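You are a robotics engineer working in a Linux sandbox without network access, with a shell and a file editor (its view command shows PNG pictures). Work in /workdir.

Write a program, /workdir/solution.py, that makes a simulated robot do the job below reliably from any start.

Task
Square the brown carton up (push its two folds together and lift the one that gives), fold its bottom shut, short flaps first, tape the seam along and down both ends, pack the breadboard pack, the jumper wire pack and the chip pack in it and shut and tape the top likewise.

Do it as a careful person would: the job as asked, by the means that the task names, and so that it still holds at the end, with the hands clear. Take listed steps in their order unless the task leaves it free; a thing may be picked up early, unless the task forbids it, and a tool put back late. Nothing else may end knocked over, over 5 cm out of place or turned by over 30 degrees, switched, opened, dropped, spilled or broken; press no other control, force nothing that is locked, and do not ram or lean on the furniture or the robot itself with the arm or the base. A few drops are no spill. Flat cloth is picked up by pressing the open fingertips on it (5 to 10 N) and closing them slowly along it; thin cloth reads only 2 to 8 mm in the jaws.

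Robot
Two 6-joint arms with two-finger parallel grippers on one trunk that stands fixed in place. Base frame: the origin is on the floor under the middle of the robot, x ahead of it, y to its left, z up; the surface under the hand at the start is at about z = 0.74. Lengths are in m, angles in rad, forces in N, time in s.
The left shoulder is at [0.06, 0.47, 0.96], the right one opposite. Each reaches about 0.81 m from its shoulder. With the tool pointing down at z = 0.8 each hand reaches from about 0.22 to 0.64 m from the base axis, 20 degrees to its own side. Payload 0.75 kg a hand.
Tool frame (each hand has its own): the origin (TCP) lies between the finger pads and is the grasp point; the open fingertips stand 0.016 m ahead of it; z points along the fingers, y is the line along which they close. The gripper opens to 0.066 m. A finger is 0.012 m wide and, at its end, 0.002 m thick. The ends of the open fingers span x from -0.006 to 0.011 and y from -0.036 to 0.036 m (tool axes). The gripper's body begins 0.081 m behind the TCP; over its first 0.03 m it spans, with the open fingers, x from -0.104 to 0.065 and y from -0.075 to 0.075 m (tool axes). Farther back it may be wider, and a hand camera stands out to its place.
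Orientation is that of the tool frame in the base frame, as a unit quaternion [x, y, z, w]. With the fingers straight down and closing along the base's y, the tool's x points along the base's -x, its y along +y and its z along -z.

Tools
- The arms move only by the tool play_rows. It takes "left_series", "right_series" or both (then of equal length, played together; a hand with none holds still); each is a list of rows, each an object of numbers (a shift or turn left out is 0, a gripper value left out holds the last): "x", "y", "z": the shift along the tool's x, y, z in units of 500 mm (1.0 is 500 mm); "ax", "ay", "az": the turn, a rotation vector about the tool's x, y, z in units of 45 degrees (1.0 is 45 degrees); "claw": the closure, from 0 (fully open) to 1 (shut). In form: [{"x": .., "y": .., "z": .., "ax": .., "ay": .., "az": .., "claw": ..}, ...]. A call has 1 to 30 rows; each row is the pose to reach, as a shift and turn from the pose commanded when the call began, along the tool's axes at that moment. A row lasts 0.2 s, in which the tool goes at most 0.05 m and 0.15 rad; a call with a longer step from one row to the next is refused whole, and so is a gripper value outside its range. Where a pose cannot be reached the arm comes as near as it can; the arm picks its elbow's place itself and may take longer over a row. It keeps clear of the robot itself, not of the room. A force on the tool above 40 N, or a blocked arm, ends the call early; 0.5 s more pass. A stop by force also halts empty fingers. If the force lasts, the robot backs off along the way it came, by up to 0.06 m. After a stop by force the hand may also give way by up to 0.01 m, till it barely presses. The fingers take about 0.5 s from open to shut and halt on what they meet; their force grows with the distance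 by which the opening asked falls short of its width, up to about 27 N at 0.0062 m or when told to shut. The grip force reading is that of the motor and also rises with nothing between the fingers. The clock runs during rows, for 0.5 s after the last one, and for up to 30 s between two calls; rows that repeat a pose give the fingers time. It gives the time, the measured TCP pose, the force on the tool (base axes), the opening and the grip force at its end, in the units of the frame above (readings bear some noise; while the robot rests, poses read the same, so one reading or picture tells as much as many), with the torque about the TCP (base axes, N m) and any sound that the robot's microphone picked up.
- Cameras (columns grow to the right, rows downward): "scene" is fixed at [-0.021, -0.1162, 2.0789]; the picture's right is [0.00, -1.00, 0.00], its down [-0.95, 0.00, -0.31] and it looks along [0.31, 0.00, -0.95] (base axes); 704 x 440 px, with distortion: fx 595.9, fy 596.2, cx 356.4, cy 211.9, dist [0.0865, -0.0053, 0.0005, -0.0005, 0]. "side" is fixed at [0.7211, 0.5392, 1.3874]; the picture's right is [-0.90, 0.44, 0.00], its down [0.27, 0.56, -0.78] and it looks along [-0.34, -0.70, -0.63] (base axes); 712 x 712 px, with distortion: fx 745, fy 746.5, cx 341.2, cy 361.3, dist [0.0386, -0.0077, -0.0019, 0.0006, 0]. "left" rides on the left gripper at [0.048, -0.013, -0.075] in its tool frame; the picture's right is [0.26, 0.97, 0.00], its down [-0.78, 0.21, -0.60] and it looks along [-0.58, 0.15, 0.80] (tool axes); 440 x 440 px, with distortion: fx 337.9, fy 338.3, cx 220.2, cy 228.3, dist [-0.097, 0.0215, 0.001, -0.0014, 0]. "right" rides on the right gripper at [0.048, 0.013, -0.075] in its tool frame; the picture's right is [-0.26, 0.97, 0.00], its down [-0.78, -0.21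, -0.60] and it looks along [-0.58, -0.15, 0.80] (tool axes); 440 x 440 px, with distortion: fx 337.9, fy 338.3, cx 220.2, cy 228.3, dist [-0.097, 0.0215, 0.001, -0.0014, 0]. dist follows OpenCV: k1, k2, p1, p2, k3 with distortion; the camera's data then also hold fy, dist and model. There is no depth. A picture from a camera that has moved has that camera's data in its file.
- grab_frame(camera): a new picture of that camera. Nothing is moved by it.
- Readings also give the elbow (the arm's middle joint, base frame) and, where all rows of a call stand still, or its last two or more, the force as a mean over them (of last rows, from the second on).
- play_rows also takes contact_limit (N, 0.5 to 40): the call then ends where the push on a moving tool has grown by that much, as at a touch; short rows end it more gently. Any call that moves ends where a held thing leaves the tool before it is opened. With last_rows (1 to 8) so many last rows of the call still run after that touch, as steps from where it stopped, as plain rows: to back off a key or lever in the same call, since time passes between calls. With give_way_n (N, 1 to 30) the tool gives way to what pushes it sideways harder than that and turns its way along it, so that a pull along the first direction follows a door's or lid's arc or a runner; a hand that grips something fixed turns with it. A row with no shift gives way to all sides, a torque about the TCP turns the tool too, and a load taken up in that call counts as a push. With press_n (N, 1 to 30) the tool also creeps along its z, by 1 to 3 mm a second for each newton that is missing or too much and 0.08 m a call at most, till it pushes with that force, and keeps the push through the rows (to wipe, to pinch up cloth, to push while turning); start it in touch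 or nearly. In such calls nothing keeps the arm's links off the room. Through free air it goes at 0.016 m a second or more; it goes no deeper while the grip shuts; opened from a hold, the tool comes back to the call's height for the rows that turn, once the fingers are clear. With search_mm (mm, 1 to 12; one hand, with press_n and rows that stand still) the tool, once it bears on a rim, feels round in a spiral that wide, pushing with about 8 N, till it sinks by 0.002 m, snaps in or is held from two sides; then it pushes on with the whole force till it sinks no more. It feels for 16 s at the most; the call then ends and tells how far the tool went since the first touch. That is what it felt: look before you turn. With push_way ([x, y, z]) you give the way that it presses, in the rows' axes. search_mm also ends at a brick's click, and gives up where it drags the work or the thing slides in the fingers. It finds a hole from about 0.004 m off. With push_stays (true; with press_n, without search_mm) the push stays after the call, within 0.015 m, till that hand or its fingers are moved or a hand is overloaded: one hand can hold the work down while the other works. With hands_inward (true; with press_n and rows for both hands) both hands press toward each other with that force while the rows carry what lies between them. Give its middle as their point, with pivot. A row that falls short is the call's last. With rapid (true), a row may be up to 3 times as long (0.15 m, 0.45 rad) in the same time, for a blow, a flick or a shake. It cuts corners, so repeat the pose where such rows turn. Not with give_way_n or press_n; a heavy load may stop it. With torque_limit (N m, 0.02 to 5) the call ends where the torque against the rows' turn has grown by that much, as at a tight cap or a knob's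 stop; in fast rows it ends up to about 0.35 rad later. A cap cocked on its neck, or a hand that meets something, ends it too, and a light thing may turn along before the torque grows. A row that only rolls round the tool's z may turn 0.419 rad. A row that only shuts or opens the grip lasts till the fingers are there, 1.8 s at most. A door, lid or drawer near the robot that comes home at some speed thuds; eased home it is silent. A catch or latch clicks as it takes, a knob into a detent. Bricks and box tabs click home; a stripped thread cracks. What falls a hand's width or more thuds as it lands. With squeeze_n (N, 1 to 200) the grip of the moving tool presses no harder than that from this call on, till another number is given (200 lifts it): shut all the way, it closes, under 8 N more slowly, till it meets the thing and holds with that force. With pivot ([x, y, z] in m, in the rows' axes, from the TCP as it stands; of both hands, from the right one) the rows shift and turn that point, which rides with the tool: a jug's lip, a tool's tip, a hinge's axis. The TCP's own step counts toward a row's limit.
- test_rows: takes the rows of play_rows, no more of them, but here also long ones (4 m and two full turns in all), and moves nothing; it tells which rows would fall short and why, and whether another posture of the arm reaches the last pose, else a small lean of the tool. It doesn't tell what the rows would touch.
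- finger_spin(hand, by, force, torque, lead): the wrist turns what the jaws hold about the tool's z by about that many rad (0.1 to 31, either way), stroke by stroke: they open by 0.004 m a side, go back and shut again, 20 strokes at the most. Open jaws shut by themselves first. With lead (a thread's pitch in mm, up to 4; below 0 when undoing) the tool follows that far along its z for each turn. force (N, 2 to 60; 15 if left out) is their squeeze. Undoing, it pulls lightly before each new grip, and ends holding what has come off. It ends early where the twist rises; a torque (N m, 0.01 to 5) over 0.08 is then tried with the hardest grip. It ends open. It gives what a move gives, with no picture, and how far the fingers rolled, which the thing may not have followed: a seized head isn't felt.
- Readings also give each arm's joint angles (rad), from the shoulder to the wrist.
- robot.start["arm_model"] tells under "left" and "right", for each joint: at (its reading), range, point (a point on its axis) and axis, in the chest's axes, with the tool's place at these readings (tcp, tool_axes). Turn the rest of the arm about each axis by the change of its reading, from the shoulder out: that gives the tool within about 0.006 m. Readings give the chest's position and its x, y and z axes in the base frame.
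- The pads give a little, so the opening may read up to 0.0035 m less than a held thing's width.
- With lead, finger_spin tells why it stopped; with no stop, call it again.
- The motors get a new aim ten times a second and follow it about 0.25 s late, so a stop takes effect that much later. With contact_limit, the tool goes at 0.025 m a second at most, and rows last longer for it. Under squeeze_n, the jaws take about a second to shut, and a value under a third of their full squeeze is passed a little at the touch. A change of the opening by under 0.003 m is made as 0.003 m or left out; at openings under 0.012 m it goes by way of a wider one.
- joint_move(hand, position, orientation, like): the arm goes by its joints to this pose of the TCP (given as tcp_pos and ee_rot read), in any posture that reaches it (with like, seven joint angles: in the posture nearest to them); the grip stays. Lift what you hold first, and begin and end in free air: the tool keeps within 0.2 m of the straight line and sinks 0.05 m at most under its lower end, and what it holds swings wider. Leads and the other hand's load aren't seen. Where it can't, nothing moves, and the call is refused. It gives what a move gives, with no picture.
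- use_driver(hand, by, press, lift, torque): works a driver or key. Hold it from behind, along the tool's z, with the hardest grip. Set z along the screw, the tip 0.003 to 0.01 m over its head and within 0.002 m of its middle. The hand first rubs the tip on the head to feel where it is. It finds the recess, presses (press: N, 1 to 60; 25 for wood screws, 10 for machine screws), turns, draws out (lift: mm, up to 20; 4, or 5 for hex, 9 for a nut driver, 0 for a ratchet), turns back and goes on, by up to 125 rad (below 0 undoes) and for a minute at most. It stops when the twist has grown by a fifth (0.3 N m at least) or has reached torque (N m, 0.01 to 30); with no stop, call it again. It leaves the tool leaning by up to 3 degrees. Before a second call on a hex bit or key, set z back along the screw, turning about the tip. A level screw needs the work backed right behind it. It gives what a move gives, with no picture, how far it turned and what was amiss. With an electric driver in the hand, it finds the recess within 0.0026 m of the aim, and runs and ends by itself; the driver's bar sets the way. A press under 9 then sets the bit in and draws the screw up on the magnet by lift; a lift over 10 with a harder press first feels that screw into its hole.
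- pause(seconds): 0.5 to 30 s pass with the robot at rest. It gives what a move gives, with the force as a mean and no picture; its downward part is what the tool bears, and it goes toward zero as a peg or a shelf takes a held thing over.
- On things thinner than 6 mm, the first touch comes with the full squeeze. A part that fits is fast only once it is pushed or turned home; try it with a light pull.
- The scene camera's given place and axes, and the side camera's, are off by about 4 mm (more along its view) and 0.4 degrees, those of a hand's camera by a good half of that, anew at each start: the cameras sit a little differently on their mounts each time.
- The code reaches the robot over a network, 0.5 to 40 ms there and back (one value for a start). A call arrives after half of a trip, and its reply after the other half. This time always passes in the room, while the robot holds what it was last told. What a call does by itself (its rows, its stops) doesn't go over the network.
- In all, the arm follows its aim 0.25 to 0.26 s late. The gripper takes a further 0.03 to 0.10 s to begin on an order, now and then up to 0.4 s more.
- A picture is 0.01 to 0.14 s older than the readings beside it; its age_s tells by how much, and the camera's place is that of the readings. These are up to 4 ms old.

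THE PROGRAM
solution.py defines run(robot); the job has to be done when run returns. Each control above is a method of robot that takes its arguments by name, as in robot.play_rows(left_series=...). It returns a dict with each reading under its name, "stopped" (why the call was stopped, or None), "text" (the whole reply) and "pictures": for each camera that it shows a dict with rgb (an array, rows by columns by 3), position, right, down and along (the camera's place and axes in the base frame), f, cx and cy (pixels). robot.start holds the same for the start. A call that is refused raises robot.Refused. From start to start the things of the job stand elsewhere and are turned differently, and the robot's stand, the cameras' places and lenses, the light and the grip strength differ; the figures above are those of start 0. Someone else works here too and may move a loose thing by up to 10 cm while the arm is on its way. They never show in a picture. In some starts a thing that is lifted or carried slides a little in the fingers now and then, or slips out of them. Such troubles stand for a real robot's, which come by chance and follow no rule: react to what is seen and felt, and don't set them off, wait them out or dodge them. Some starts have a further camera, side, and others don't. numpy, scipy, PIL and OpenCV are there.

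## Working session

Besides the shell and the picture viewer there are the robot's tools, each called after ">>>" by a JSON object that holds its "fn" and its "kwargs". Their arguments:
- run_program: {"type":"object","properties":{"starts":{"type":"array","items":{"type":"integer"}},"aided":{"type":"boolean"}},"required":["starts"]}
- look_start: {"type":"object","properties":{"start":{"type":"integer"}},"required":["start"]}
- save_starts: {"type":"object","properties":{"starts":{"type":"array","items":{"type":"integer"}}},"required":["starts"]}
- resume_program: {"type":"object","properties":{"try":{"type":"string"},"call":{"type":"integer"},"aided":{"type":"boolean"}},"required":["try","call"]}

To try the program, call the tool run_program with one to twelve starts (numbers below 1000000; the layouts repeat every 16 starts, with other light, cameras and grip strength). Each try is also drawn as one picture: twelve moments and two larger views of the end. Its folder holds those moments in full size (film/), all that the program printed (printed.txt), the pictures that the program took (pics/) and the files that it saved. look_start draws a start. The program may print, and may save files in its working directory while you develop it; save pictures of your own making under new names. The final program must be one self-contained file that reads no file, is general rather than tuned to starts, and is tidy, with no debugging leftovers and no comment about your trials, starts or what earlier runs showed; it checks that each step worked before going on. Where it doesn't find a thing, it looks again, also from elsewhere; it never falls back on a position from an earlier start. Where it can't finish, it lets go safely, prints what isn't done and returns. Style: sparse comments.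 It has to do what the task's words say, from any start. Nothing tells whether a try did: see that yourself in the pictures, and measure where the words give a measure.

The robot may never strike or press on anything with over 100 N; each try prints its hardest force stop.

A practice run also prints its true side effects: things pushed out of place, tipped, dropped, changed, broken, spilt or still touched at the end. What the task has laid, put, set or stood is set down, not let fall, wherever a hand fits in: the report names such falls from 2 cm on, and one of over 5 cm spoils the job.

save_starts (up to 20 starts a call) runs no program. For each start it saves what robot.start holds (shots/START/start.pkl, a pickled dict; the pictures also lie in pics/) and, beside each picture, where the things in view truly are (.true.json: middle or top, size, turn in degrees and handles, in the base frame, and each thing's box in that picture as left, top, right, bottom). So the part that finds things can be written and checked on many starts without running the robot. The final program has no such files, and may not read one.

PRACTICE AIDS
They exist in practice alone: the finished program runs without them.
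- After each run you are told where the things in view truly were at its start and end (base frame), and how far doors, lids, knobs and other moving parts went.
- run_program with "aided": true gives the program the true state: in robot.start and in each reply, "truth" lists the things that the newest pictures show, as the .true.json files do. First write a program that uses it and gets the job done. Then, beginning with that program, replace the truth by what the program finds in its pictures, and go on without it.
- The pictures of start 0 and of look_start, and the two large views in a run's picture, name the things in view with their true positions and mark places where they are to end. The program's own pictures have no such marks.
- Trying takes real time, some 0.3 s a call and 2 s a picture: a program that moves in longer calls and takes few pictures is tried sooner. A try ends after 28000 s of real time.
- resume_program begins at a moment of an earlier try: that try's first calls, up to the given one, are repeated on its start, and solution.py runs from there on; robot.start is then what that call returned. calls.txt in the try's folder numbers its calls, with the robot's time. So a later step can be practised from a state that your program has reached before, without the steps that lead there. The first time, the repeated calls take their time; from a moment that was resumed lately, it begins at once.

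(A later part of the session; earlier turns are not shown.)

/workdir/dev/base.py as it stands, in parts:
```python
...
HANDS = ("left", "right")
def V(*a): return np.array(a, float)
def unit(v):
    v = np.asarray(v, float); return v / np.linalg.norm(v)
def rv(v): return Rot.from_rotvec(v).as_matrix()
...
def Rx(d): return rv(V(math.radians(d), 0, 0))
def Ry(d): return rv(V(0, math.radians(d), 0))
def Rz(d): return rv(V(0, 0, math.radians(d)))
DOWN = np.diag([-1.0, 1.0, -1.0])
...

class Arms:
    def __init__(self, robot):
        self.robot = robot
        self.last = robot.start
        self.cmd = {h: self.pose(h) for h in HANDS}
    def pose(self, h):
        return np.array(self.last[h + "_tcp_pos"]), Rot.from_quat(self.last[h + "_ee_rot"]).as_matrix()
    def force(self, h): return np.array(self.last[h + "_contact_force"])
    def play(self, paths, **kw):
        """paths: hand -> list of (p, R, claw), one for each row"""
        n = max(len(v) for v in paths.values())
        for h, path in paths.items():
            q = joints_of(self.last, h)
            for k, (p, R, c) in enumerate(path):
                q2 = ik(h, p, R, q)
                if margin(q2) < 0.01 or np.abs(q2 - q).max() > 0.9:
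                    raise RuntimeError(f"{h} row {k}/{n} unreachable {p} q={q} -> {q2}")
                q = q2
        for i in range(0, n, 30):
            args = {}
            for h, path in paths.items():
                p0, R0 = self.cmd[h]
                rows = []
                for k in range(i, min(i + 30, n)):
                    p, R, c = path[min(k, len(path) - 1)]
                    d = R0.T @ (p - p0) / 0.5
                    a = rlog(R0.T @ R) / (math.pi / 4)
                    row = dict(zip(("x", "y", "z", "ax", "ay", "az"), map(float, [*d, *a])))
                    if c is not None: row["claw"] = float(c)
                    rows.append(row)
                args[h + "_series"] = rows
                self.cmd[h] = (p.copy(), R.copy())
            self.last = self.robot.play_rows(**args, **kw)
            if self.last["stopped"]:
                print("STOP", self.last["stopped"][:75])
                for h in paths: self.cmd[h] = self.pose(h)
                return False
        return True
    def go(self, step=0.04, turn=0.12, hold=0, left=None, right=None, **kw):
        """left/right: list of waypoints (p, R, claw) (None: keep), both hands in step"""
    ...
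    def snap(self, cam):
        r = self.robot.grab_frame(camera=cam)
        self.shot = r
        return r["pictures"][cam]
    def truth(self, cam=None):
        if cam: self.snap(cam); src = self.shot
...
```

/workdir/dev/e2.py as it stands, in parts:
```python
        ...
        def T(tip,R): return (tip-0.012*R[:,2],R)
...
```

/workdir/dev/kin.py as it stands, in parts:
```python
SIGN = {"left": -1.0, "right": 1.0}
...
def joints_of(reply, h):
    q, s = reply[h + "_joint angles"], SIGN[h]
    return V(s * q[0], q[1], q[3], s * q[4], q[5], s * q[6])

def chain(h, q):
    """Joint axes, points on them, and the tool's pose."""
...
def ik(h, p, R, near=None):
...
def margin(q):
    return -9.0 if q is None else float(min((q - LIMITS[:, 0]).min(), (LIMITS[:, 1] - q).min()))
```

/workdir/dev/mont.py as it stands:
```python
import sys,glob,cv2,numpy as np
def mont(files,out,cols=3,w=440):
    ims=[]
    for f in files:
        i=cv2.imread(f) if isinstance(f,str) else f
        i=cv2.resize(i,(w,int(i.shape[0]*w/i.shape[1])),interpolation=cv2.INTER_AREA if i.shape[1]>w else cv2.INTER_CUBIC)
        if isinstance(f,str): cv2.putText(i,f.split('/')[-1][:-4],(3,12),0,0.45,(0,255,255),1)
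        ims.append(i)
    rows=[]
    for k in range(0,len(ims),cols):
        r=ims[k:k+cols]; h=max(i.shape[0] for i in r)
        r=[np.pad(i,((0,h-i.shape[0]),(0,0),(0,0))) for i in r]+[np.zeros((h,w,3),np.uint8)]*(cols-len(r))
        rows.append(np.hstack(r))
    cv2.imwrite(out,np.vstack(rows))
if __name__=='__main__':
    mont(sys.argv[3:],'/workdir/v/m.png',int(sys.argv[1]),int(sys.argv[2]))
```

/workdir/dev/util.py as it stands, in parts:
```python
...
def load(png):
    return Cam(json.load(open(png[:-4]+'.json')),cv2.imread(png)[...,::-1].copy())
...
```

>>> {"fn": "run_program", "kwargs": {"starts": [6], "aided": true}}

```text
start 6: the program crashed; ended at 102 s after 77 calls; force stops 12, the hardest at 73 N; side effects: kit carton back is still touched; picture: runs/011_start6/film.png
truly, at the start (base frame, m): brown carton middle [0.311, -0.117, 0.742], turned -91.0 degrees; breadboard pack middle [0.513, 0.094, 0.75], turned -108.0 degrees; brown carton inside top [0.267, -0.116, 0.813], turned -91.0 degrees; jumper wire pack middle [0.334, 0.111, 0.753], turned 100.0 degrees; chip pack middle [0.224, 0.051, 0.752], turned 103.0 degrees; brown carton back wall middle [0.308, -0.257, 0.751], turned to 178.0 degrees (shut 90.0, open 0.0); brown carton back top flap middle [0.395, -0.259, 0.751], turned to 0.0 degrees (shut 90.0, open 0.0); brown carton back bottom flap middle [0.222, -0.255, 0.751], turned to 0.0 degrees (shut 90.0, open 0.0); brown carton front top flap middle [0.398, -0.119, 0.742], turned to 0.0 degrees (shut 90.0, open 0.0); brown carton left wall middle [0.312, -0.087, 0.748], turned to 2.0 degrees (shut 90.0, open 0.0); brown carton left top flap middle [0.394, -0.089, 0.748], turned to 0.0 degrees (shut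 90.0, open 0.0); brown carton front bottom flap middle [0.225, -0.115, 0.742], turned to 0.0 degrees (shut 90.0, open 0.0); brown carton left bottom flap middle [0.23, -0.085, 0.748], turned to 0.0 degrees (shut 90.0, open 0.0); red tape gun middle [0.502, -0.425, 0.769], turned 23.0 degrees; red meter lead middle [0.57, 0.408, 0.806]; black meter lead middle [0.577, 0.406, 0.806]
truly, at the end (base frame, m): brown carton middle [0.32, -0.264, 0.745], turned -97.0 degrees; breadboard pack middle [0.513, 0.094, 0.75], turned -108.0 degrees; brown carton inside top [0.276, -0.261, 0.817], turned -97.0 degrees; jumper wire pack middle [0.334, 0.111, 0.753], turned 100.0 degrees; chip pack middle [0.224, 0.051, 0.752], turned 103.0 degrees; brown carton right wall middle [0.3, -0.433, 0.742], turned to 2.0 degrees (shut 90.0, open 0.0); brown carton back wall middle [0.304, -0.403, 0.749], turned to 178.0 degrees (shut 90.0, open 0.0); brown carton right bottom flap middle [0.218, -0.423, 0.742], turned to 0.2 degrees (shut 90.0, open 0.0); brown carton left wall middle [0.324, -0.234, 0.753], turned to 2.0 degrees (shut 90.0, open 0.0); brown carton back bottom flap middle [0.218, -0.393, 0.749], turned to 0.0 degrees (shut 90.0, open 0.0); brown carton back top flap middle [0.39, -0.413, 0.749], turned to 0.3 degrees (shut 90.0, open 0.0); brown carton left bottom flap middle [0.242, -0.224, 0.753], turned to 0.0 degrees (shut 90.0, open 0.0); brown carton left top flap middle [0.405, -0.244, 0.753], turned to 0.0 degrees (shut 90.0, open 0.0); brown carton front bottom flap middle [0.234, -0.254, 0.745], turned to 0.0 degrees (shut 90.0, open 0.0); brown carton front top flap middle [0.406, -0.274, 0.745], turned to 0.1 degrees (shut 90.0, open 0.0); red tape gun middle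 [0.502, -0.426, 0.769], turned 24.0 degrees
truly, parts that move: brown carton back wall turns from 90 (shut) to 0 (open) degrees: 178 at the start, 178 to 178 on the way, 178 at the end; brown carton back top flap turns from 90 (shut) to 0 (open) degrees: 0 at the start, 0 to 0.3 on the way, 0.3 at the end; brown carton back bottom flap turns from 90 (shut) to 0 (open) degrees: 0 at the start, 0 to 0 on the way, 0 at the end; brown carton front top flap turns from 90 (shut) to 0 (open) degrees: 0 at the start, 0 to 0.2 on the way, 0.1 at the end; brown carton left wall turns from 90 (shut) to 0 (open) degrees: 2 at the start, 2 to 2 on the way, 2 at the end; brown carton left top flap turns from 90 (shut) to 0 (open) degrees: 0 at the start, 0 to 0 on the way, 0 at the end; brown carton front bottom flap turns from 90 (shut) to 0 (open) degrees: 0 at the start, 0 to 0 on the way, 0 at the end; brown carton left bottom flap turns from 90 (shut) to 0 (open) degrees: 0 at the start, 0 to 0 on the way, 0 at the end
 the force on the tool passed its limit at 50
<push 24 30> lw=2 | 316,-182,742 y-92 t0 | L e 0,0,0 F 0,0,6 | R e 0,0,0 F -5,1,7 
2.0 0; 2.0 0; 2.0 0; 2.0 0; 2.0 0; 2.0 0; 2.0 0; <end> lw=2 | 310,-191,742 y-90 t0 | L e 2,3,3 F -2,5,1 | R e 1,-1,-3 F 2,0,-2 
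STOP stopped in row 6 (right hand): the force on the tool passed its limit at 48
STOP stopped in row 2 (right hand): the arm was blocked; the commanded pose is n
[table] t=69.6 | L 333,-98,764 e 1,-3,20 r -1,-1,-0 F -2,4,2 w66 | R 296,-492,757 e -1,5,14 r -0,-1,3 F -16,-12,33 w56
STOP stopped in row 3 (right hand): the force on the tool passed its limit at 73
<push 30 44> lw=2 | 320,-225,742 y-95 t0 | L e 0,0,0 F 1,-3,-0 | R e 0,0,0 F -8,-13,22 
2.0 -1; 2.0 0; 2.0 -1; 2.0 -1; 2.0 -2; 2.0 -1; 2.0 -1; <end> lw=2 | 320,-225,742 y-95 t0 | L e 3,1,5 F -3,5,-0 | R e -3,-2,-4 F 1,-1,-2 
STOP stopped in row 3 (right hand): the arm was blocked; the commanded pose is n
STOP stopped in row 4 (right hand): the arm was blocked (forearm on something ou
STOP stopped in row 2 (right hand): the arm was blocked (forearm on something ou
STOP stopped in row 9 (right hand): the arm was blocked; the commanded pose is n
[table] t=87.8 | L 328,-118,777 e 0,0,0 r 0,0,0 F -0,1,0 w66 | R 283,-475,770 e 0,0,0 r 0,0,0 F -1,1,0 w55
STOP stopped in row 12 (right hand): the force on the tool passed its limit at 4
<push 50 50> lw=2 | 320,-251,745 y-96 t2 | L e 0,0,0 F 0,2,4 | R e 0,0,0 F 0,2,12 
2.0 0; 2.0 0; 2.0 0; 2.0 -1; 2.0 0; 2.0 -1; 2.0 0; <end> lw=2 | 320,-263,742 y-97 t0 | L e 2,3,4 F -3,4,2 | R e -1,-2,-3 F 1,-1,-3 
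STOP stopped in row 6 (right hand): the force on the tool passed its limit at 44
STOP stopped in row 3 (right hand): the arm was blocked (forearm on something ou
Traceback (most recent call last):
  File "solution.py", line 169, in run
    A.go(left=T(P(0,0.125,0.08),RL), right=T(P(0,-0.265,0.08),RR))
    ~~~~^^^^^^^^^^^^^^^^^^^^^^^^^^^^^^^^^^^^^^^^^^^^^^^^^^^^^^^^^^
  File "solution.py", line 79, in go
    return self.play(paths, **kw)
           ~~~~~~~~~^^^^^^^^^^^^^
  File "solution.py", line 38, in play
    raise RuntimeError(f"{h} row {k}/{n} unreachable {p} q={q} -> {q2}")
RuntimeError: left row 4/6 unreachable [ 0.3348 -0.1369  0.8194] q=[-1.0683  1.1082  0.6454 -0.3114  1.0196  0.7366] -> None
```

```bash
cd /workdir; R=$(ls -d runs/* | tail -1); head -14 $R/printed.txt | cut -c1-220; ls $R/film; python3 dev/mont.py 3 430 $R/film/0[123]*.png
```

```text
STOP stopped in row 9 (right hand): the force on the tool passed its limit at 44
[table] t=8.7 | L 315,11,760 e 0,0,0 r 0,0,0 F -4,4,8 w65 | R 307,-388,757 e 0,0,0 r 0,0,0 F -5,-2,10 w64
STOP stopped in row 5 (right hand): the force on the tool passed its limit at 56
<push 24 44> lw=2 | 311,-117,742 y-91 t0 | L e 0,0,0 F 1,0,6 | R e 0,0,0 F -1,-0,4 
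2.0 0; 2.0 0; 2.0 0; 2.0 0; 2.0 0; 2.0 0; 2.0 0; <end> lw=2 | 305,-127,742 y-89 t0 | L e 2,4,2 F -1,2,1 | R e -1,-1,-2 F 1,-0,-2 
STOP stopped in row 6 (right hand): the force on the tool passed its limit at 47
STOP stopped in row 9 (right hand): the force on the tool passed its limit at 40
[table] t=28.2 | L 307,-11,760 e 0,0,0 r 0,0,0 F -3,4,7 w66 | R 308,-410,757 e 0,0,0 r 0,0,0 F -5,-2,7 w65
STOP stopped in row 7 (right hand): the force on the tool passed its limit at 50
<push 24 44> lw=2 | 307,-136,742 y-89 t0 | L e 0,0,0 F -2,2,7 | R e 0,0,0 F -4,-1,4 
2.0 -1; 2.0 0; 2.0 0; 2.0 0; 2.0 0; 2.0 0; 2.0 0; <end> lw=2 | 301,-145,742 y-87 t0 | L e 1,4,3 F -1,4,1 | R e 2,-1,-3 F 2,-0,-1 
STOP stopped in row 6 (right hand): the force on the tool passed its limit at 45
STOP stopped in row 9 (right hand): the force on the tool passed its limit at 48
[table] t=48.0 | L 323,-54,760 e 0,0,0 r 0,0,0 F -2,2,5 w66 | R 307,-454,758 e 0,0,0 r 0,0,0 F -7,-2,11 w62
00_0s.png
01_9s.png
02_20s.png
03_30s.png
04_42s.png
05_50s.png
06_61s.png
07_70s.png
08_80s.png
09_91s.png
10_101s.png
11_102s.png
```

View /workdir/v/m.png

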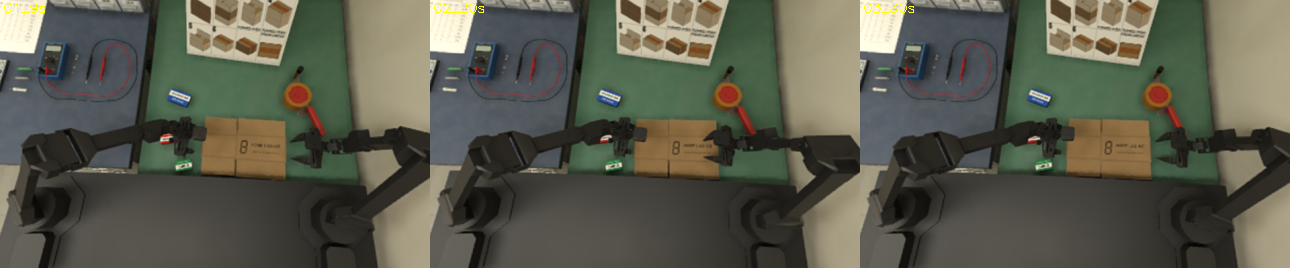

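```bash
cd /workdir; python3 - <<'EOF'
s=open('/workdir/dev/base.py').read()
s=s.replace('''            self.last = self.robot.play_rows(**args, **kw)
''','''            self.last = self.robot.play_rows(**args, **kw)
            LOG.append(("move", dict(self.cmd), {k: v for k, v in self.last.items() if k not in ("pictures", "text")}))
''').replace('''        self.shot = r
''','''        self.shot = r
        LOG.append(("pic", cam, {k: v for k, v in self.last.items() if k not in ("pictures", "text")}, r["pictures"][cam], r.get("truth")))
''').replace("class Arms:","LOG = []\ndef save():\n    import pickle; pickle.dump(LOG, open('log.pkl', 'wb'))\nclass Arms:")
open('/workdir/dev/base.py','w').write(s)
EOF
cat > dev/e4.py <<'EOF'
def run(robot):
    A = Arms(robot)
    rng=np.random.default_rng(1)
    A.go(left=(V(0.25,0.35,1.05),DOWN), right=(V(0.25,-0.4,1.05),DOWN)); A.snap('scene'); A.snap('side')
    along=unit(V(-0.58,0,0.8))
    for h in HANDS:
        n=0; s=SIGN[h]
        while n<22:
            tgt=V(0.365,-0.18,0.75)+rng.uniform(-1,1,3)*V(0.04,0.05,0)
            R=Rz(s*rng.uniform(20,70))@Ry(-rng.uniform(-15,60))@Rx(rng.uniform(-30,30))@DOWN@Rz(rng.uniform(-130,130))
            p=tgt-R@(along*rng.uniform(0.3,0.42)+V(0.048,0,-0.075))
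            q=ik(h,p,R)
            if margin(q)<0.1 or p[2]<0.88 or p[0]>0.52 or p[0]<0.2 or q[4]<0.3 or q[2]<0.5 or p[1]<-0.45 or (p-0.2*R[:,2])[1]<-0.52: continue
            try: A.go(**{h:(p,R)},hold=1)
            except RuntimeError: continue
            A.snap(h); n+=1
        A.go(left=(V(0.25,0.35,1.05),DOWN), right=(V(0.25,-0.4,1.05),DOWN))
    save()
EOF
./mk dev/base.py dev/kin.py dev/e4.py
```

```text
(no output)
```

>>> {"fn": "run_program", "kwargs": {"starts": [4], "aided": true}}

```text
start 4: the program ran to its end; ended at 149 s after 93 calls; force stops 0; side effects: none; picture: runs/012_start4/film.png
truly, at the start (base frame, m): brown carton middle [0.365, -0.11, 0.742], turned -90.0 degrees; breadboard pack middle [0.568, 0.031, 0.75], turned -20.0 degrees; brown carton inside top [0.32, -0.11, 0.813], turned -90.0 degrees; jumper wire pack middle [0.395, 0.143, 0.753], turned -43.0 degrees; chip pack middle [0.402, 0.057, 0.752], turned -173.0 degrees; brown carton back wall middle [0.365, -0.25, 0.751], turned to 178.0 degrees (shut 90.0, open 0.0); brown carton back top flap middle [0.451, -0.25, 0.751], turned to 0.0 degrees (shut 90.0, open 0.0); brown carton back bottom flap middle [0.279, -0.25, 0.751], turned to 0.0 degrees (shut 90.0, open 0.0); brown carton front top flap middle [0.451, -0.11, 0.742], turned to 0.0 degrees (shut 90.0, open 0.0); brown carton left wall middle [0.365, -0.08, 0.748], turned to 2.0 degrees (shut 90.0, open 0.0); brown carton left top flap middle [0.447, -0.08, 0.748], turned to 0.0 degrees (shut 90.0, open 0.0); brown carton front bottom flap middle [0.279, -0.11, 0.742], turned to 0.0 degrees (shut 90.0, open 0.0); brown carton left bottom flap middle [0.283, -0.08, 0.748], turned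 to 0.0 degrees (shut 90.0, open 0.0); red tape gun middle [0.414, -0.461, 0.769], turned 10.0 degrees; red meter lead middle [0.57, 0.408, 0.806]; black meter lead middle [0.577, 0.406, 0.806]
truly, at the end (base frame, m): brown carton middle [0.365, -0.11, 0.742], turned -90.0 degrees; breadboard pack middle [0.568, 0.031, 0.75], turned -20.0 degrees; brown carton inside top [0.32, -0.11, 0.813], turned -90.0 degrees; jumper wire pack middle [0.395, 0.143, 0.753], turned -43.0 degrees; chip pack middle [0.402, 0.057, 0.752], turned -173.0 degrees; brown carton right bottom flap middle [0.283, -0.28, 0.744], turned to -0.0 degrees (shut 90.0, open 0.0); brown carton back bottom flap middle [0.279, -0.25, 0.751], turned to 0.0 degrees (shut 90.0, open 0.0); red tape gun middle [0.414, -0.461, 0.769], turned 10.0 degrees; brown carton right wall middle [0.365, -0.28, 0.744], turned to 2.0 degrees (shut 90.0, open 0.0); brown carton back wall middle [0.365, -0.25, 0.751], turned to 178.0 degrees (shut 90.0, open 0.0); brown carton back top flap middle [0.451, -0.25, 0.751], turned to 0.0 degrees (shut 90.0, open 0.0); red meter lead middle [0.57, 0.408, 0.806]; black meter lead middle [0.577, 0.406, 0.806]; brown carton front bottom flap middle [0.279, -0.11, 0.742], turned to 0.0 degrees (shut 90.0, open 0.0); brown carton left bottom flap middle [0.283, -0.08, 0.748], turned to 0.0 degrees (shut 90.0, open 0.0); red meter probe middle [0.596, 0.41, 0.806], turned -90.0 degrees
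truly, parts that move: brown carton back wall turns from 90 (shut) to 0 (open) degrees: 178 at the start, 178 to 178 on the way, 178 at the end; brown carton back top flap turns from 90 (shut) to 0 (open) degrees: 0 at the start, 0 to 0 on the way, 0 at the end; brown carton back bottom flap turns from 90 (shut) to 0 (open) degrees: 0 at the start, 0 to 0 on the way, 0 at the end; brown carton front top flap turns from 90 (shut) to 0 (open) degrees: 0 at the start, 0 to 0 on the way, 0 at the end; brown carton left wall turns from 90 (shut) to 0 (open) degrees: 2 at the start, 2 to 2 on the way, 2 at the end; brown carton left top flap turns from 90 (shut) to 0 (open) degrees: 0 at the start, 0 to 0 on the way, 0 at the end; brown carton front bottom flap turns from 90 (shut) to 0 (open) degrees: 0 at the start, 0 to 0 on the way, 0 at the end; brown carton left bottom flap turns from 90 (shut) to 0 (open) degrees: 0 at the start, 0 to 0 on the way, 0 at the end
STOP stopped in row 6 (right hand): the arm was blocked (upper arm on something
```

```bash
cd /workdir; cat > /tmp/a.py <<'EOF'
import sys; sys.path.insert(0,'/workdir/dev')
from util import *
R=sorted(glob.glob('runs/*'))[-1]
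log=pickle.load(open(R+'/log.pkl','rb'))
for h in HANDS:
    D=[];Tq=[];S=[];prev=None;pq=None
    for l in log:
        if l[0]!='move': continue
        rd=l[2]; q=joints_of(rd,h); qc=ik(h,*l[1][h],q)
        if pq is not None and np.abs(qc-pq).max()<1e-6: continue
        ax,pt,p,M=chain(h,q)
        J=np.vstack([np.cross(ax,p-pt).T,ax.T])
        tau=J.T@np.r_[rd[h+'_contact_force'],rd[h+'_torque']]
        if pq is not None: D.append(q-qc);Tq.append(tau);S.append(qc-pq)
        pq=qc
    D=np.array(D);Tq=np.array(Tq);S=np.array(S)
    print(h,len(D))
    for j in range(6):
        X=np.c_[D[:,j],np.ones(len(D))]; c=np.linalg.lstsq(X,Tq[:,j],rcond=None)[0]
        X2=np.c_[np.sign(S[:,j]),np.ones(len(D))]; c2=np.linalg.lstsq(X2,D[:,j],rcond=None)[0]
        print(j,'kp %.1f off %.2f res %.2f'%(c[0],c[1],np.std(Tq[:,j]-X@c)),'| lag mrad %.1f mean %.1f res %.1f'%(c2[0]*1e3,c2[1]*1e3,1e3*np.std(D[:,j]-X2@c2)))
EOF
python3 /tmp/a.py
```

```text
left 23
0 kp -19.2 off 0.10 res 0.40 | lag mrad -0.6 mean 0.6 res 2.2
1 kp -3.2 off 0.29 res 0.31 | lag mrad -7.5 mean 10.5 res 11.2
2 kp 65.9 off 0.22 res 0.74 | lag mrad -3.0 mean -4.4 res 8.6
3 kp -3.7 off 0.02 res 0.10 | lag mrad -2.5 mean 2.5 res 5.0
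4 kp -3.6 off -0.09 res 0.78 | lag mrad -0.3 mean 3.0 res 6.8
5 kp -0.9 off 0.00 res 0.02 | lag mrad -2.9 mean 0.3 res 4.4
right 23
0 kp 3.5 off -0.02 res 0.21 | lag mrad -3.5 mean -0.4 res 5.5
1 kp 0.8 off 0.18 res 0.26 | lag mrad -8.4 mean 6.1 res 30.4
2 kp 2.9 off 0.38 res 0.61 | lag mrad -5.1 mean -1.1 res 15.9
3 kp 3.3 off 0.01 res 0.09 | lag mrad 0.2 mean 1.1 res 8.0
4 kp 19.0 off 0.19 res 0.34 | lag mrad -0.9 mean -1.5 res 7.3
5 kp 0.3 off -0.01 res 0.02 | lag mrad -1.8 mean -1.9 res 5.3
```

```bash
cd /workdir; cat > /tmp/a.py <<'EOF'
import sys; sys.path.insert(0,'/workdir/dev')
from util import *
R=sorted(glob.glob('runs/*'))[-1]
log=pickle.load(open(R+'/log.pkl','rb'))
h='left'
rows=[];pq=None
for l in log:
    if l[0]!='move': continue
    rd=l[2]; q=joints_of(rd,h); qc=ik(h,*l[1][h],q)
    if pq is not None and np.abs(qc-pq).max()<1e-6: continue
    ax,pt,p,M=chain(h,q)
    J=np.vstack([np.cross(ax,p-pt).T,ax.T])
    if pq is not None: rows.append((l[1][h],q,qc-pq,J.T@np.r_[rd[h+'_contact_force'],rd[h+'_torque']]))
    pq=qc
def D(x): return np.array([r[1]-ik(h,rv(x[:3])@(r[0][0]-V(.35,0,1))+V(.35,0,1)+x[3:6],rv(x[:3])@r[0][1],r[1]) for r in rows])
S=np.array([np.sign(r[2]) for r in rows]);Tq=np.array([r[3] for r in rows])
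o=least_squares(lambda x:(D(x)-S*x[6:12]).ravel(),np.zeros(12),loss='soft_l1',f_scale=0.002)
print(o.x*1000)
d=D(o.x)
np.set_printoptions(precision=2)
for r,dd in zip(rows,d): print(r[1].round(1),(dd*1000).round().astype(int),np.sign(r[2]).astype(int),r[3].round(1))
EOF
python3 /tmp/a.py
```

```text
[  4.1262   0.0614   0.9577   1.1236  -0.6331  -1.5946  -0.09   -12.4469  -4.5401  -1.9421  -1.7544  -3.199 ]
[-0.6  0.6  1.3 -0.6  1.3  1.1] [  3 -13  15  -6  -6   5] [-1  1 -1 -1 -1  1] [-0.2  0.1  0.9  0.2  0.6 -0. ]
[-1.2  0.7  0.9 -0.3  1.  -1.7] [ -3 -18  25   2 -16   3] [-1  1 -1  1 -1 -1] [-0.3  0.6  1.2 -0.   0.8 -0. ]
[-1.2  0.4  1.6  0.1  1.  -0. ] [ 0 14 -4 -3  3  1] [ 1 -1  1  1 -1  1] [-0.2  0.  -1.  -0.  -0.7  0. ]
[-1.5  0.3  2.   1.2  0.8 -0.5] [  2 -12  -5   2   1   3] [-1 -1  1  1 -1 -1] [ 0.5 -0.5 -0.4  0.1  0.2 -0. ]
[-1.2  0.5  1.3  0.6  0.8  1.4] [ -4 -14  14   6  -5 -11] [ 1  1 -1 -1  1  1] [ 0.5  0.1  0.9 -0.1  0.6  0. ]
[-1.3  0.7  1.   0.1  1.5 -0.6] [ 1 19 -1  8  0  5] [-1  1 -1 -1  1 -1] [ 0.2 -0.2 -1.4  0.2 -1.2 -0. ]
[-1.4  0.9  0.7  0.2  1.4 -0.6] [ 0 -5 -3  1 14  8] [-1  1 -1  1 -1 -1] [ 0.4  0.9  1.5 -0.   1.2 -0. ]
[-1.   0.7  0.9 -0.2  1.5  0.1] [ 1 17  8  1 -5  0] [ 1 -1  1 -1  1  1] [-0.4  0.7  0.2 -0.1 -0.2 -0. ]
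[-1.   0.5  1.3 -0.4  1.3 -0.1] [-2 18 -6  5  6  4] [ 1 -1  1 -1 -1 -1] [ 0.5  0.2 -0.9  0.  -0.8  0. ]
[-1.3  0.8  0.8 -0.   0.8 -2.5] [  0 -14  20   5  -9   2] [-1  1 -1  1 -1 -1] [ 0.   0.6  1.3 -0.   0.9 -0. ]
[-1.1  0.6  1.2 -0.5  1.2 -0.5] [-6 21 -7  2  0 -5] [ 1 -1  1 -1  1  1] [ 0.4 -0.1 -1.3 -0.1 -1.1 -0. ]
[-0.8  0.5  1.2 -0.1  0.9  1.6] [-1 20 -2 -3  5  0] [ 1 -1  1  1 -1  1] [-0.2  0.1 -0.8 -0.1 -0.6  0. ]
[-1.2  0.4  1.6  1.1  0.6  0.9] [-3 13 -5 -5  2  5] [-1 -1  1  1 -1 -1] [ 0.3  0.4 -0.6  0.1 -0.3  0. ]
[-1.   0.4  1.4 -0.4  1.2 -0.5] [-1 17 -5  0  4 11] [ 1 -1 -1 -1  1 -1] [-0.1  0.3 -0.9 -0.2 -0.8  0. ]
[-1.3  0.8  0.9  0.6  1.4  1. ] [-1 19  1  3  0 -7] [-1  1 -1  1  1  1] [-0.9  0.  -1.3 -0.  -1.4  0. ]
[-0.6  0.4  1.5 -0.4  1.   1.3] [ 3 11 -6 -5 -1  6] [ 1 -1  1 -1 -1  1] [ 0.7  0.2 -0.8  0.1 -0.7 -0. ]
[-0.9  0.3  1.8 -1.3  0.7 -0.8] [-1 12 -4  7  3 -5] [-1 -1  1 -1 -1 -1] [ 0.8  0.2 -0.8 -0.1 -0.5  0. ]
[-0.9  0.4  1.4 -0.4  1.2  0.1] [ 1 -9  9 -3 -1 -1] [ 1  1 -1  1  1  1] [ 0.2  0.3  0.9  0.2  0.5 -0. ]
[-1.   0.9  0.6 -0.5  1.5 -1.2] [  2 -12  12   4  -3   5] [-1  1 -1 -1  1 -1] [-0.5  0.4  1.   0.1  1.2  0. ]
[-1.3  0.3  1.7 -0.4  0.3 -1.8] [ 0 16 -3  5  5  3] [-1 -1  1  1 -1 -1] [ 0.1  0.6 -0.3 -0.1 -0.2 -0. ]
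[-0.9  0.7  0.8 -0.1  1.5  0.9] [ 1 -8  3 -5  9 -2] [ 1  1 -1  1  1  1] [ 0.1  0.5  1.1  0.   1.  -0. ]
[-1.   0.1  1.9 -0.4  0.9 -0.2] [ 2 11 -4  3  2  3] [-1 -1  1 -1 -1 -1] [ 0.1  0.1 -0.7  0.  -0.4  0. ]
[-0.6 -0.4  2.1 -0.   1.5 -0.6] [  9  -5  18 -17 -11  10] [ 1 -1  1  1  1 -1] [-0.   0.4  0.4 -0.1 -0.1  0. ]
```

```bash
cd /workdir; ls; ls dev runs; cat dev/base.py; cat dev/kin.py
```

```text
dev
mk
mm
pics
runs
shots
solution.py
start0
v
dev:
base.py
e1.py
e2.py
e3.py
e4.py
kin.py
mont.py
util.py

runs:
002_start4
003_start4
004_start4
005_start12
006_start12
007_start12
008_start1
009_start1
010_start1
011_start6
012_start4
import math, time
import numpy as np
import cv2
from scipy.spatial.transform import Rotation as Rot

np.set_printoptions(precision=4, suppress=True, linewidth=150)
TABLE = 0.74
HANDS = ("left", "right")
def V(*a): return np.array(a, float)
def unit(v):
    v = np.asarray(v, float); return v / np.linalg.norm(v)
def rv(v): return Rot.from_rotvec(v).as_matrix()
def rlog(R): return Rot.from_matrix(R).as_rotvec()
def Rx(d): return rv(V(math.radians(d), 0, 0))
def Ry(d): return rv(V(0, math.radians(d), 0))
def Rz(d): return rv(V(0, 0, math.radians(d)))
DOWN = np.diag([-1.0, 1.0, -1.0])
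def frame(z, y):
    z = unit(z); y = unit(y - z * np.dot(y, z))
    return np.column_stack([np.cross(y, z), y, z])

LOG = []
def save():
    import pickle; pickle.dump(LOG, open('log.pkl', 'wb'))
class Arms:
    def __init__(self, robot):
        self.robot = robot
        self.last = robot.start
        self.cmd = {h: self.pose(h) for h in HANDS}
    def pose(self, h):
        return np.array(self.last[h + "_tcp_pos"]), Rot.from_quat(self.last[h + "_ee_rot"]).as_matrix()
    def force(self, h): return np.array(self.last[h + "_contact_force"])
    def play(self, paths, **kw):
        """paths: hand -> list of (p, R, claw), one for each row"""
        n = max(len(v) for v in paths.values())
        for h, path in paths.items():
            q = joints_of(self.last, h)
            for k, (p, R, c) in enumerate(path):
                q2 = ik(h, p, R, q)
                if margin(q2) < 0.01 or np.abs(q2 - q).max() > 0.9:
                    raise RuntimeError(f"{h} row {k}/{n} unreachable {p} q={q} -> {q2}")
                q = q2
        for i in range(0, n, 30):
            args = {}
            for h, path in paths.items():
                p0, R0 = self.cmd[h]
                rows = []
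                for k in range(i, min(i + 30, n)):
                    p, R, c = path[min(k, len(path) - 1)]
                    d = R0.T @ (p - p0) / 0.5
                    a = rlog(R0.T @ R) / (math.pi / 4)
                    row = dict(zip(("x", "y", "z", "ax", "ay", "az"), map(float, [*d, *a])))
                    if c is not None: row["claw"] = float(c)
                    rows.append(row)
                args[h + "_series"] = rows
                self.cmd[h] = (p.copy(), R.copy())
            self.last = self.robot.play_rows(**args, **kw)
            LOG.append(("move", dict(self.cmd), {k: v for k, v in self.last.items() if k not in ("pictures", "text")}))
            if self.last["stopped"]:
                print("STOP", self.last["stopped"][:75])
                for h in paths: self.cmd[h] = self.pose(h)
                return False
        return True
    def go(self, step=0.04, turn=0.12, hold=0, left=None, right=None, **kw):
        """left/right: list of waypoints (p, R, claw) (None: keep), both hands in step"""
        ways = {h: w if isinstance(w, list) else [w] for h, w in (("left", left), ("right", right)) if w is not None}
        cur = {h: self.cmd[h] for h in ways}
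        paths = {h: [] for h in ways}
        for k in range(max(len(w) for w in ways.values())):
            seg = {}; n = 1
            for h, w in ways.items():
                t = tuple(w[min(k, len(w) - 1)]) + (None, None)
                p = cur[h][0] if t[0] is None else np.asarray(t[0], float)
                R = cur[h][1] if t[1] is None else t[1]
                a = rlog(cur[h][1].T @ R)
                seg[h] = (p, R, a, t[2])
                n = max(n, math.ceil(np.linalg.norm(p - cur[h][0]) / step), math.ceil(np.linalg.norm(a) / turn))
            for h, (p, R, a, c) in seg.items():
                for j in range(1, n + 1):
                    paths[h].append((cur[h][0] + (p - cur[h][0]) * j / n, cur[h][1] @ rv(a * j / n), c))
                cur[h] = (p, R)
        for h in paths: paths[h] += [paths[h][-1]] * hold
        return self.play(paths, **kw)
    def show(self, tag="", hands=HANDS):
        s = f"[{tag}] t={self.last['time_s']:.1f}"
        f = lambda v: ",".join(f"{x:.0f}" for x in v)
        for h in hands:
            p, R = self.pose(h)
            s += f" | {h[0].upper()} {f(p * 1000)} e {f((p - self.cmd[h][0]) * 1000)} r {f(np.degrees(rlog(R @ self.cmd[h][1].T)))} F {f(self.force(h))} w{self.last[h + '_width'] * 1000:.0f}"
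        print(s)
    def snap(self, cam):
        r = self.robot.grab_frame(camera=cam)
        self.shot = r
        LOG.append(("pic", cam, {k: v for k, v in self.last.items() if k not in ("pictures", "text")}, r["pictures"][cam], r.get("truth")))
        return r["pictures"][cam]
    def truth(self, cam=None):
        if cam: self.snap(cam); src = self.shot
        else: src = self.last
        return {t["name"].replace("brown carton ", ""): t for t in src.get("truth", [])}
    def tell(self, tag="", cam=None, gun=False, hands=(), keys=None):
        T = self.truth(cam)
        s = f"<{tag}> "
        for n, t in sorted(T.items()):
            k = ''.join(w[0] for w in n.split())
            if "now" in t and (k == "lw" or (k[-1] == "f" and abs(t["now"]) > 0.9) or (k == "rw" and "left wall" not in T)): s += f"{k}={t['now']:.0f} "
        f = lambda v: ",".join(f"{x:.0f}" for x in v)
        for n in ("brown carton", "red tape gun")[:1 + gun]:
            if n in T: s += f"| {f(np.array(T[n]['centre']) * 1000)} y{T[n].get('yaw'):.0f} t{T[n].get('tilt')} "
        for h in hands:
            p, R = self.pose(h)
            s += f"| {h[0].upper()} e {f((p - self.cmd[h][0]) * 1000)} F {f(self.force(h))} "
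        print(s)
        return T

SIGN = {"left": -1.0, "right": 1.0}
SHOULDER = {"left": V(0.06, 0.47, 0.96), "right": V(0.06, -0.47, 0.96)}
UPPER, BENT, FORE, HANDLEN = math.hypot(0.3, 0.06), math.atan2(0.06, 0.3), 0.3, 0.2
LIMITS = np.array([[-3.05, 3.05], [-1.81, 1.22], [0.04, 3.1], [-3.05, 3.05], [-1.83, 2.19], [-3.05, 3.05]])
TOOL0 = np.array([[0, 0, 1.0], [0, 1, 0], [-1, 0, 0]])

def _r(axis, a):
    c, s = math.cos(a), math.sin(a)
    if axis == 0: return np.array([[1, 0, 0], [0, c, -s], [0, s, c]])
    if axis == 1: return np.array([[c, 0, s], [0, 1, 0], [-s, 0, c]])
    return np.array([[c, -s, 0], [s, c, 0], [0, 0, 1]])

def joints_of(reply, h):
    q, s = reply[h + "_joint angles"], SIGN[h]
    return V(s * q[0], q[1], q[3], s * q[4], q[5], s * q[6])

def chain(h, q):
    """Joint axes, points on them, and the tool's pose."""
    R1 = _r(2, q[0])
    elbow = SHOULDER[h] + R1 @ _r(1, q[1]) @ V(0.06, 0, 0.3)
    R3 = R1 @ _r(1, q[1] + q[2] - math.pi / 2)
    wrist = elbow + R3[:, 0] * FORE
    R4 = R3 @ _r(0, q[3])
    R = R4 @ _r(1, q[4]) @ _r(0, q[5]) @ TOOL0
    axes = np.array([V(0, 0, 1), R1[:, 1], R1[:, 1], R3[:, 0], R4[:, 1], R[:, 2]])
    points = np.array([SHOULDER[h], SHOULDER[h], elbow, wrist, wrist, wrist])
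    return axes, points, wrist + R[:, 2] * HANDLEN, R

def fk(h, q): return chain(h, q)[2:]

def ik(h, p, R, near=None):
    w = p - R[:, 2] * HANDLEN - SHOULDER[h]
    r, d = math.hypot(w[0], w[1]), np.linalg.norm(w)
    if not 0.1 < d < UPPER + FORE - 1e-4: return None
    q1 = math.atan2(w[1], w[0])
    lean = math.atan2(r, w[2]) - math.acos((UPPER ** 2 + d * d - FORE ** 2) / (2 * UPPER * d))
    q2 = lean - BENT
    q3 = math.acos((d * d - UPPER ** 2 - FORE ** 2) / (2 * UPPER * FORE)) + BENT
    M = (_r(2, q1) @ _r(1, q2 + q3 - math.pi / 2)).T @ R @ TOOL0.T
    out = []
    for s in (1, -1):
        q = V(q1, q2, q3, math.atan2(s * M[1, 0], -s * M[2, 0]), s * math.acos(np.clip(M[0, 0], -1, 1)), math.atan2(s * M[0, 1], s * M[0, 2]))
        out.append(q)
    if near is None: return out[0]
    return min(out, key=lambda q: np.abs(q - near).sum())

def margin(q):
    return -9.0 if q is None else float(min((q - LIMITS[:, 0]).min(), (LIMITS[:, 1] - q).min()))
```

```bash
cd /workdir; cat dev/util.py; cat mk mm; cat dev/e8.py 2>/dev/null | head -100; ls -la dev
```

```text
import sys,json,pickle,glob,os
sys.path.insert(0,'/workdir/dev')
from base import *
from mont import mont
from scipy.optimize import least_squares
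class Cam:
    def __init__(s,d,rgb=None):
        s.p=np.array(d['position'],float); R=np.column_stack([d['right'],d['down'],d['along']]).astype(float)
        u,_,vt=np.linalg.svd(R); s.R=u@vt
        s.K=np.array([[d['f'],0,d['cx']],[0,d.get('fy',d['f']),d['cy']],[0,0,1.]]); s.dist=np.array(d.get('dist',[0]*5),float)
        s.rgb=d.get('rgb') if rgb is None else rgb
    def proj(s,P):
        P=np.asarray(P,float); q=(P-s.p)@s.R
        x=q[...,0]/q[...,2]; y=q[...,1]/q[...,2]; r2=x*x+y*y; k1,k2,p1,p2,k3=s.dist
        f=1+k1*r2+k2*r2*r2
        return np.stack([(x*f+2*p1*x*y+p2*(r2+2*x*x))*s.K[0,0]+s.K[0,2],(y*f+p1*(r2+2*y*y)+2*p2*x*y)*s.K[1,1]+s.K[1,2]],-1)
    def ray(s,uv):
        n=cv2.undistortPoints(np.asarray(uv,float).reshape(-1,1,2),s.K,s.dist).reshape(-1,2)
        return np.c_[n,np.ones(len(n))]@s.R.T
    def onz(s,uv,z):
        r=s.ray(uv); return s.p+r*((z-s.p[2])/r[:,2])[:,None]
    def moved(s,x):
        import copy; c=copy.copy(s); c.R=rv(x[:3])@s.R; c.p=s.p+x[3:6]; return c
    def ortho(s,o,ex,ey,w,h,res):
        u,v=np.meshgrid(np.arange(w)-w/2,np.arange(h)-h/2)
        P=np.asarray(o)+u[...,None]*res*np.asarray(ex)+v[...,None]*res*np.asarray(ey)
        m=s.proj(P).astype(np.float32)
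        return cv2.remap(s.rgb,m[...,0],m[...,1],cv2.INTER_CUBIC)
def load(png):
    return Cam(json.load(open(png[:-4]+'.json')),cv2.imread(png)[...,::-1].copy())
def boxpts(t):
    s=np.array(t['size'])/2
    return np.array(t['centre'])+np.array([[a,b,c] for a in(-1,1) for b in(-1,1) for c in(-1,1)])*s@Rz(t['yaw']).T
exec(open('/workdir/dev/kin.py').read())
#!/bin/bash
cd /workdir; cat "$@" > solution.py
#!/bin/bash
# mm cols width pattern... : montage of the newest run's pictures (without the start's)
cd /workdir; rm -f v/m.png; R=${RUN:-$(ls -d runs/* | tail -1)}; c=$1; w=$2; shift 2; f=""
for p in "$@"; do f="$f $(ls $R/pics/$p.png | grep -v /000_)"; done
python3 dev/mont.py $c $w $f
total 44
drwxr-xr-x 2 agent agent 4096 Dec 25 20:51 .
drwxr-xr-x 8 agent agent 4096 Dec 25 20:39 ..
-rw-r--r-- 1 agent agent 5527 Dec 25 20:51 base.py
-rw-r--r-- 1 agent agent 1045 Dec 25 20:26 e1.py
-rw-r--r-- 1 agent agent 1862 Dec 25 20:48 e2.py
-rw-r--r-- 1 agent agent 1371 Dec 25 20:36 e3.py
-rw-r--r-- 1 agent agent  891 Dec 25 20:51 e4.py
-rw-r--r-- 1 agent agent 2190 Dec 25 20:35 kin.py
-rw-r--r-- 1 agent agent  771 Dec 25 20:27 mont.py
-rw-r--r-- 1 agent agent 1742 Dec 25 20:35 util.py
```

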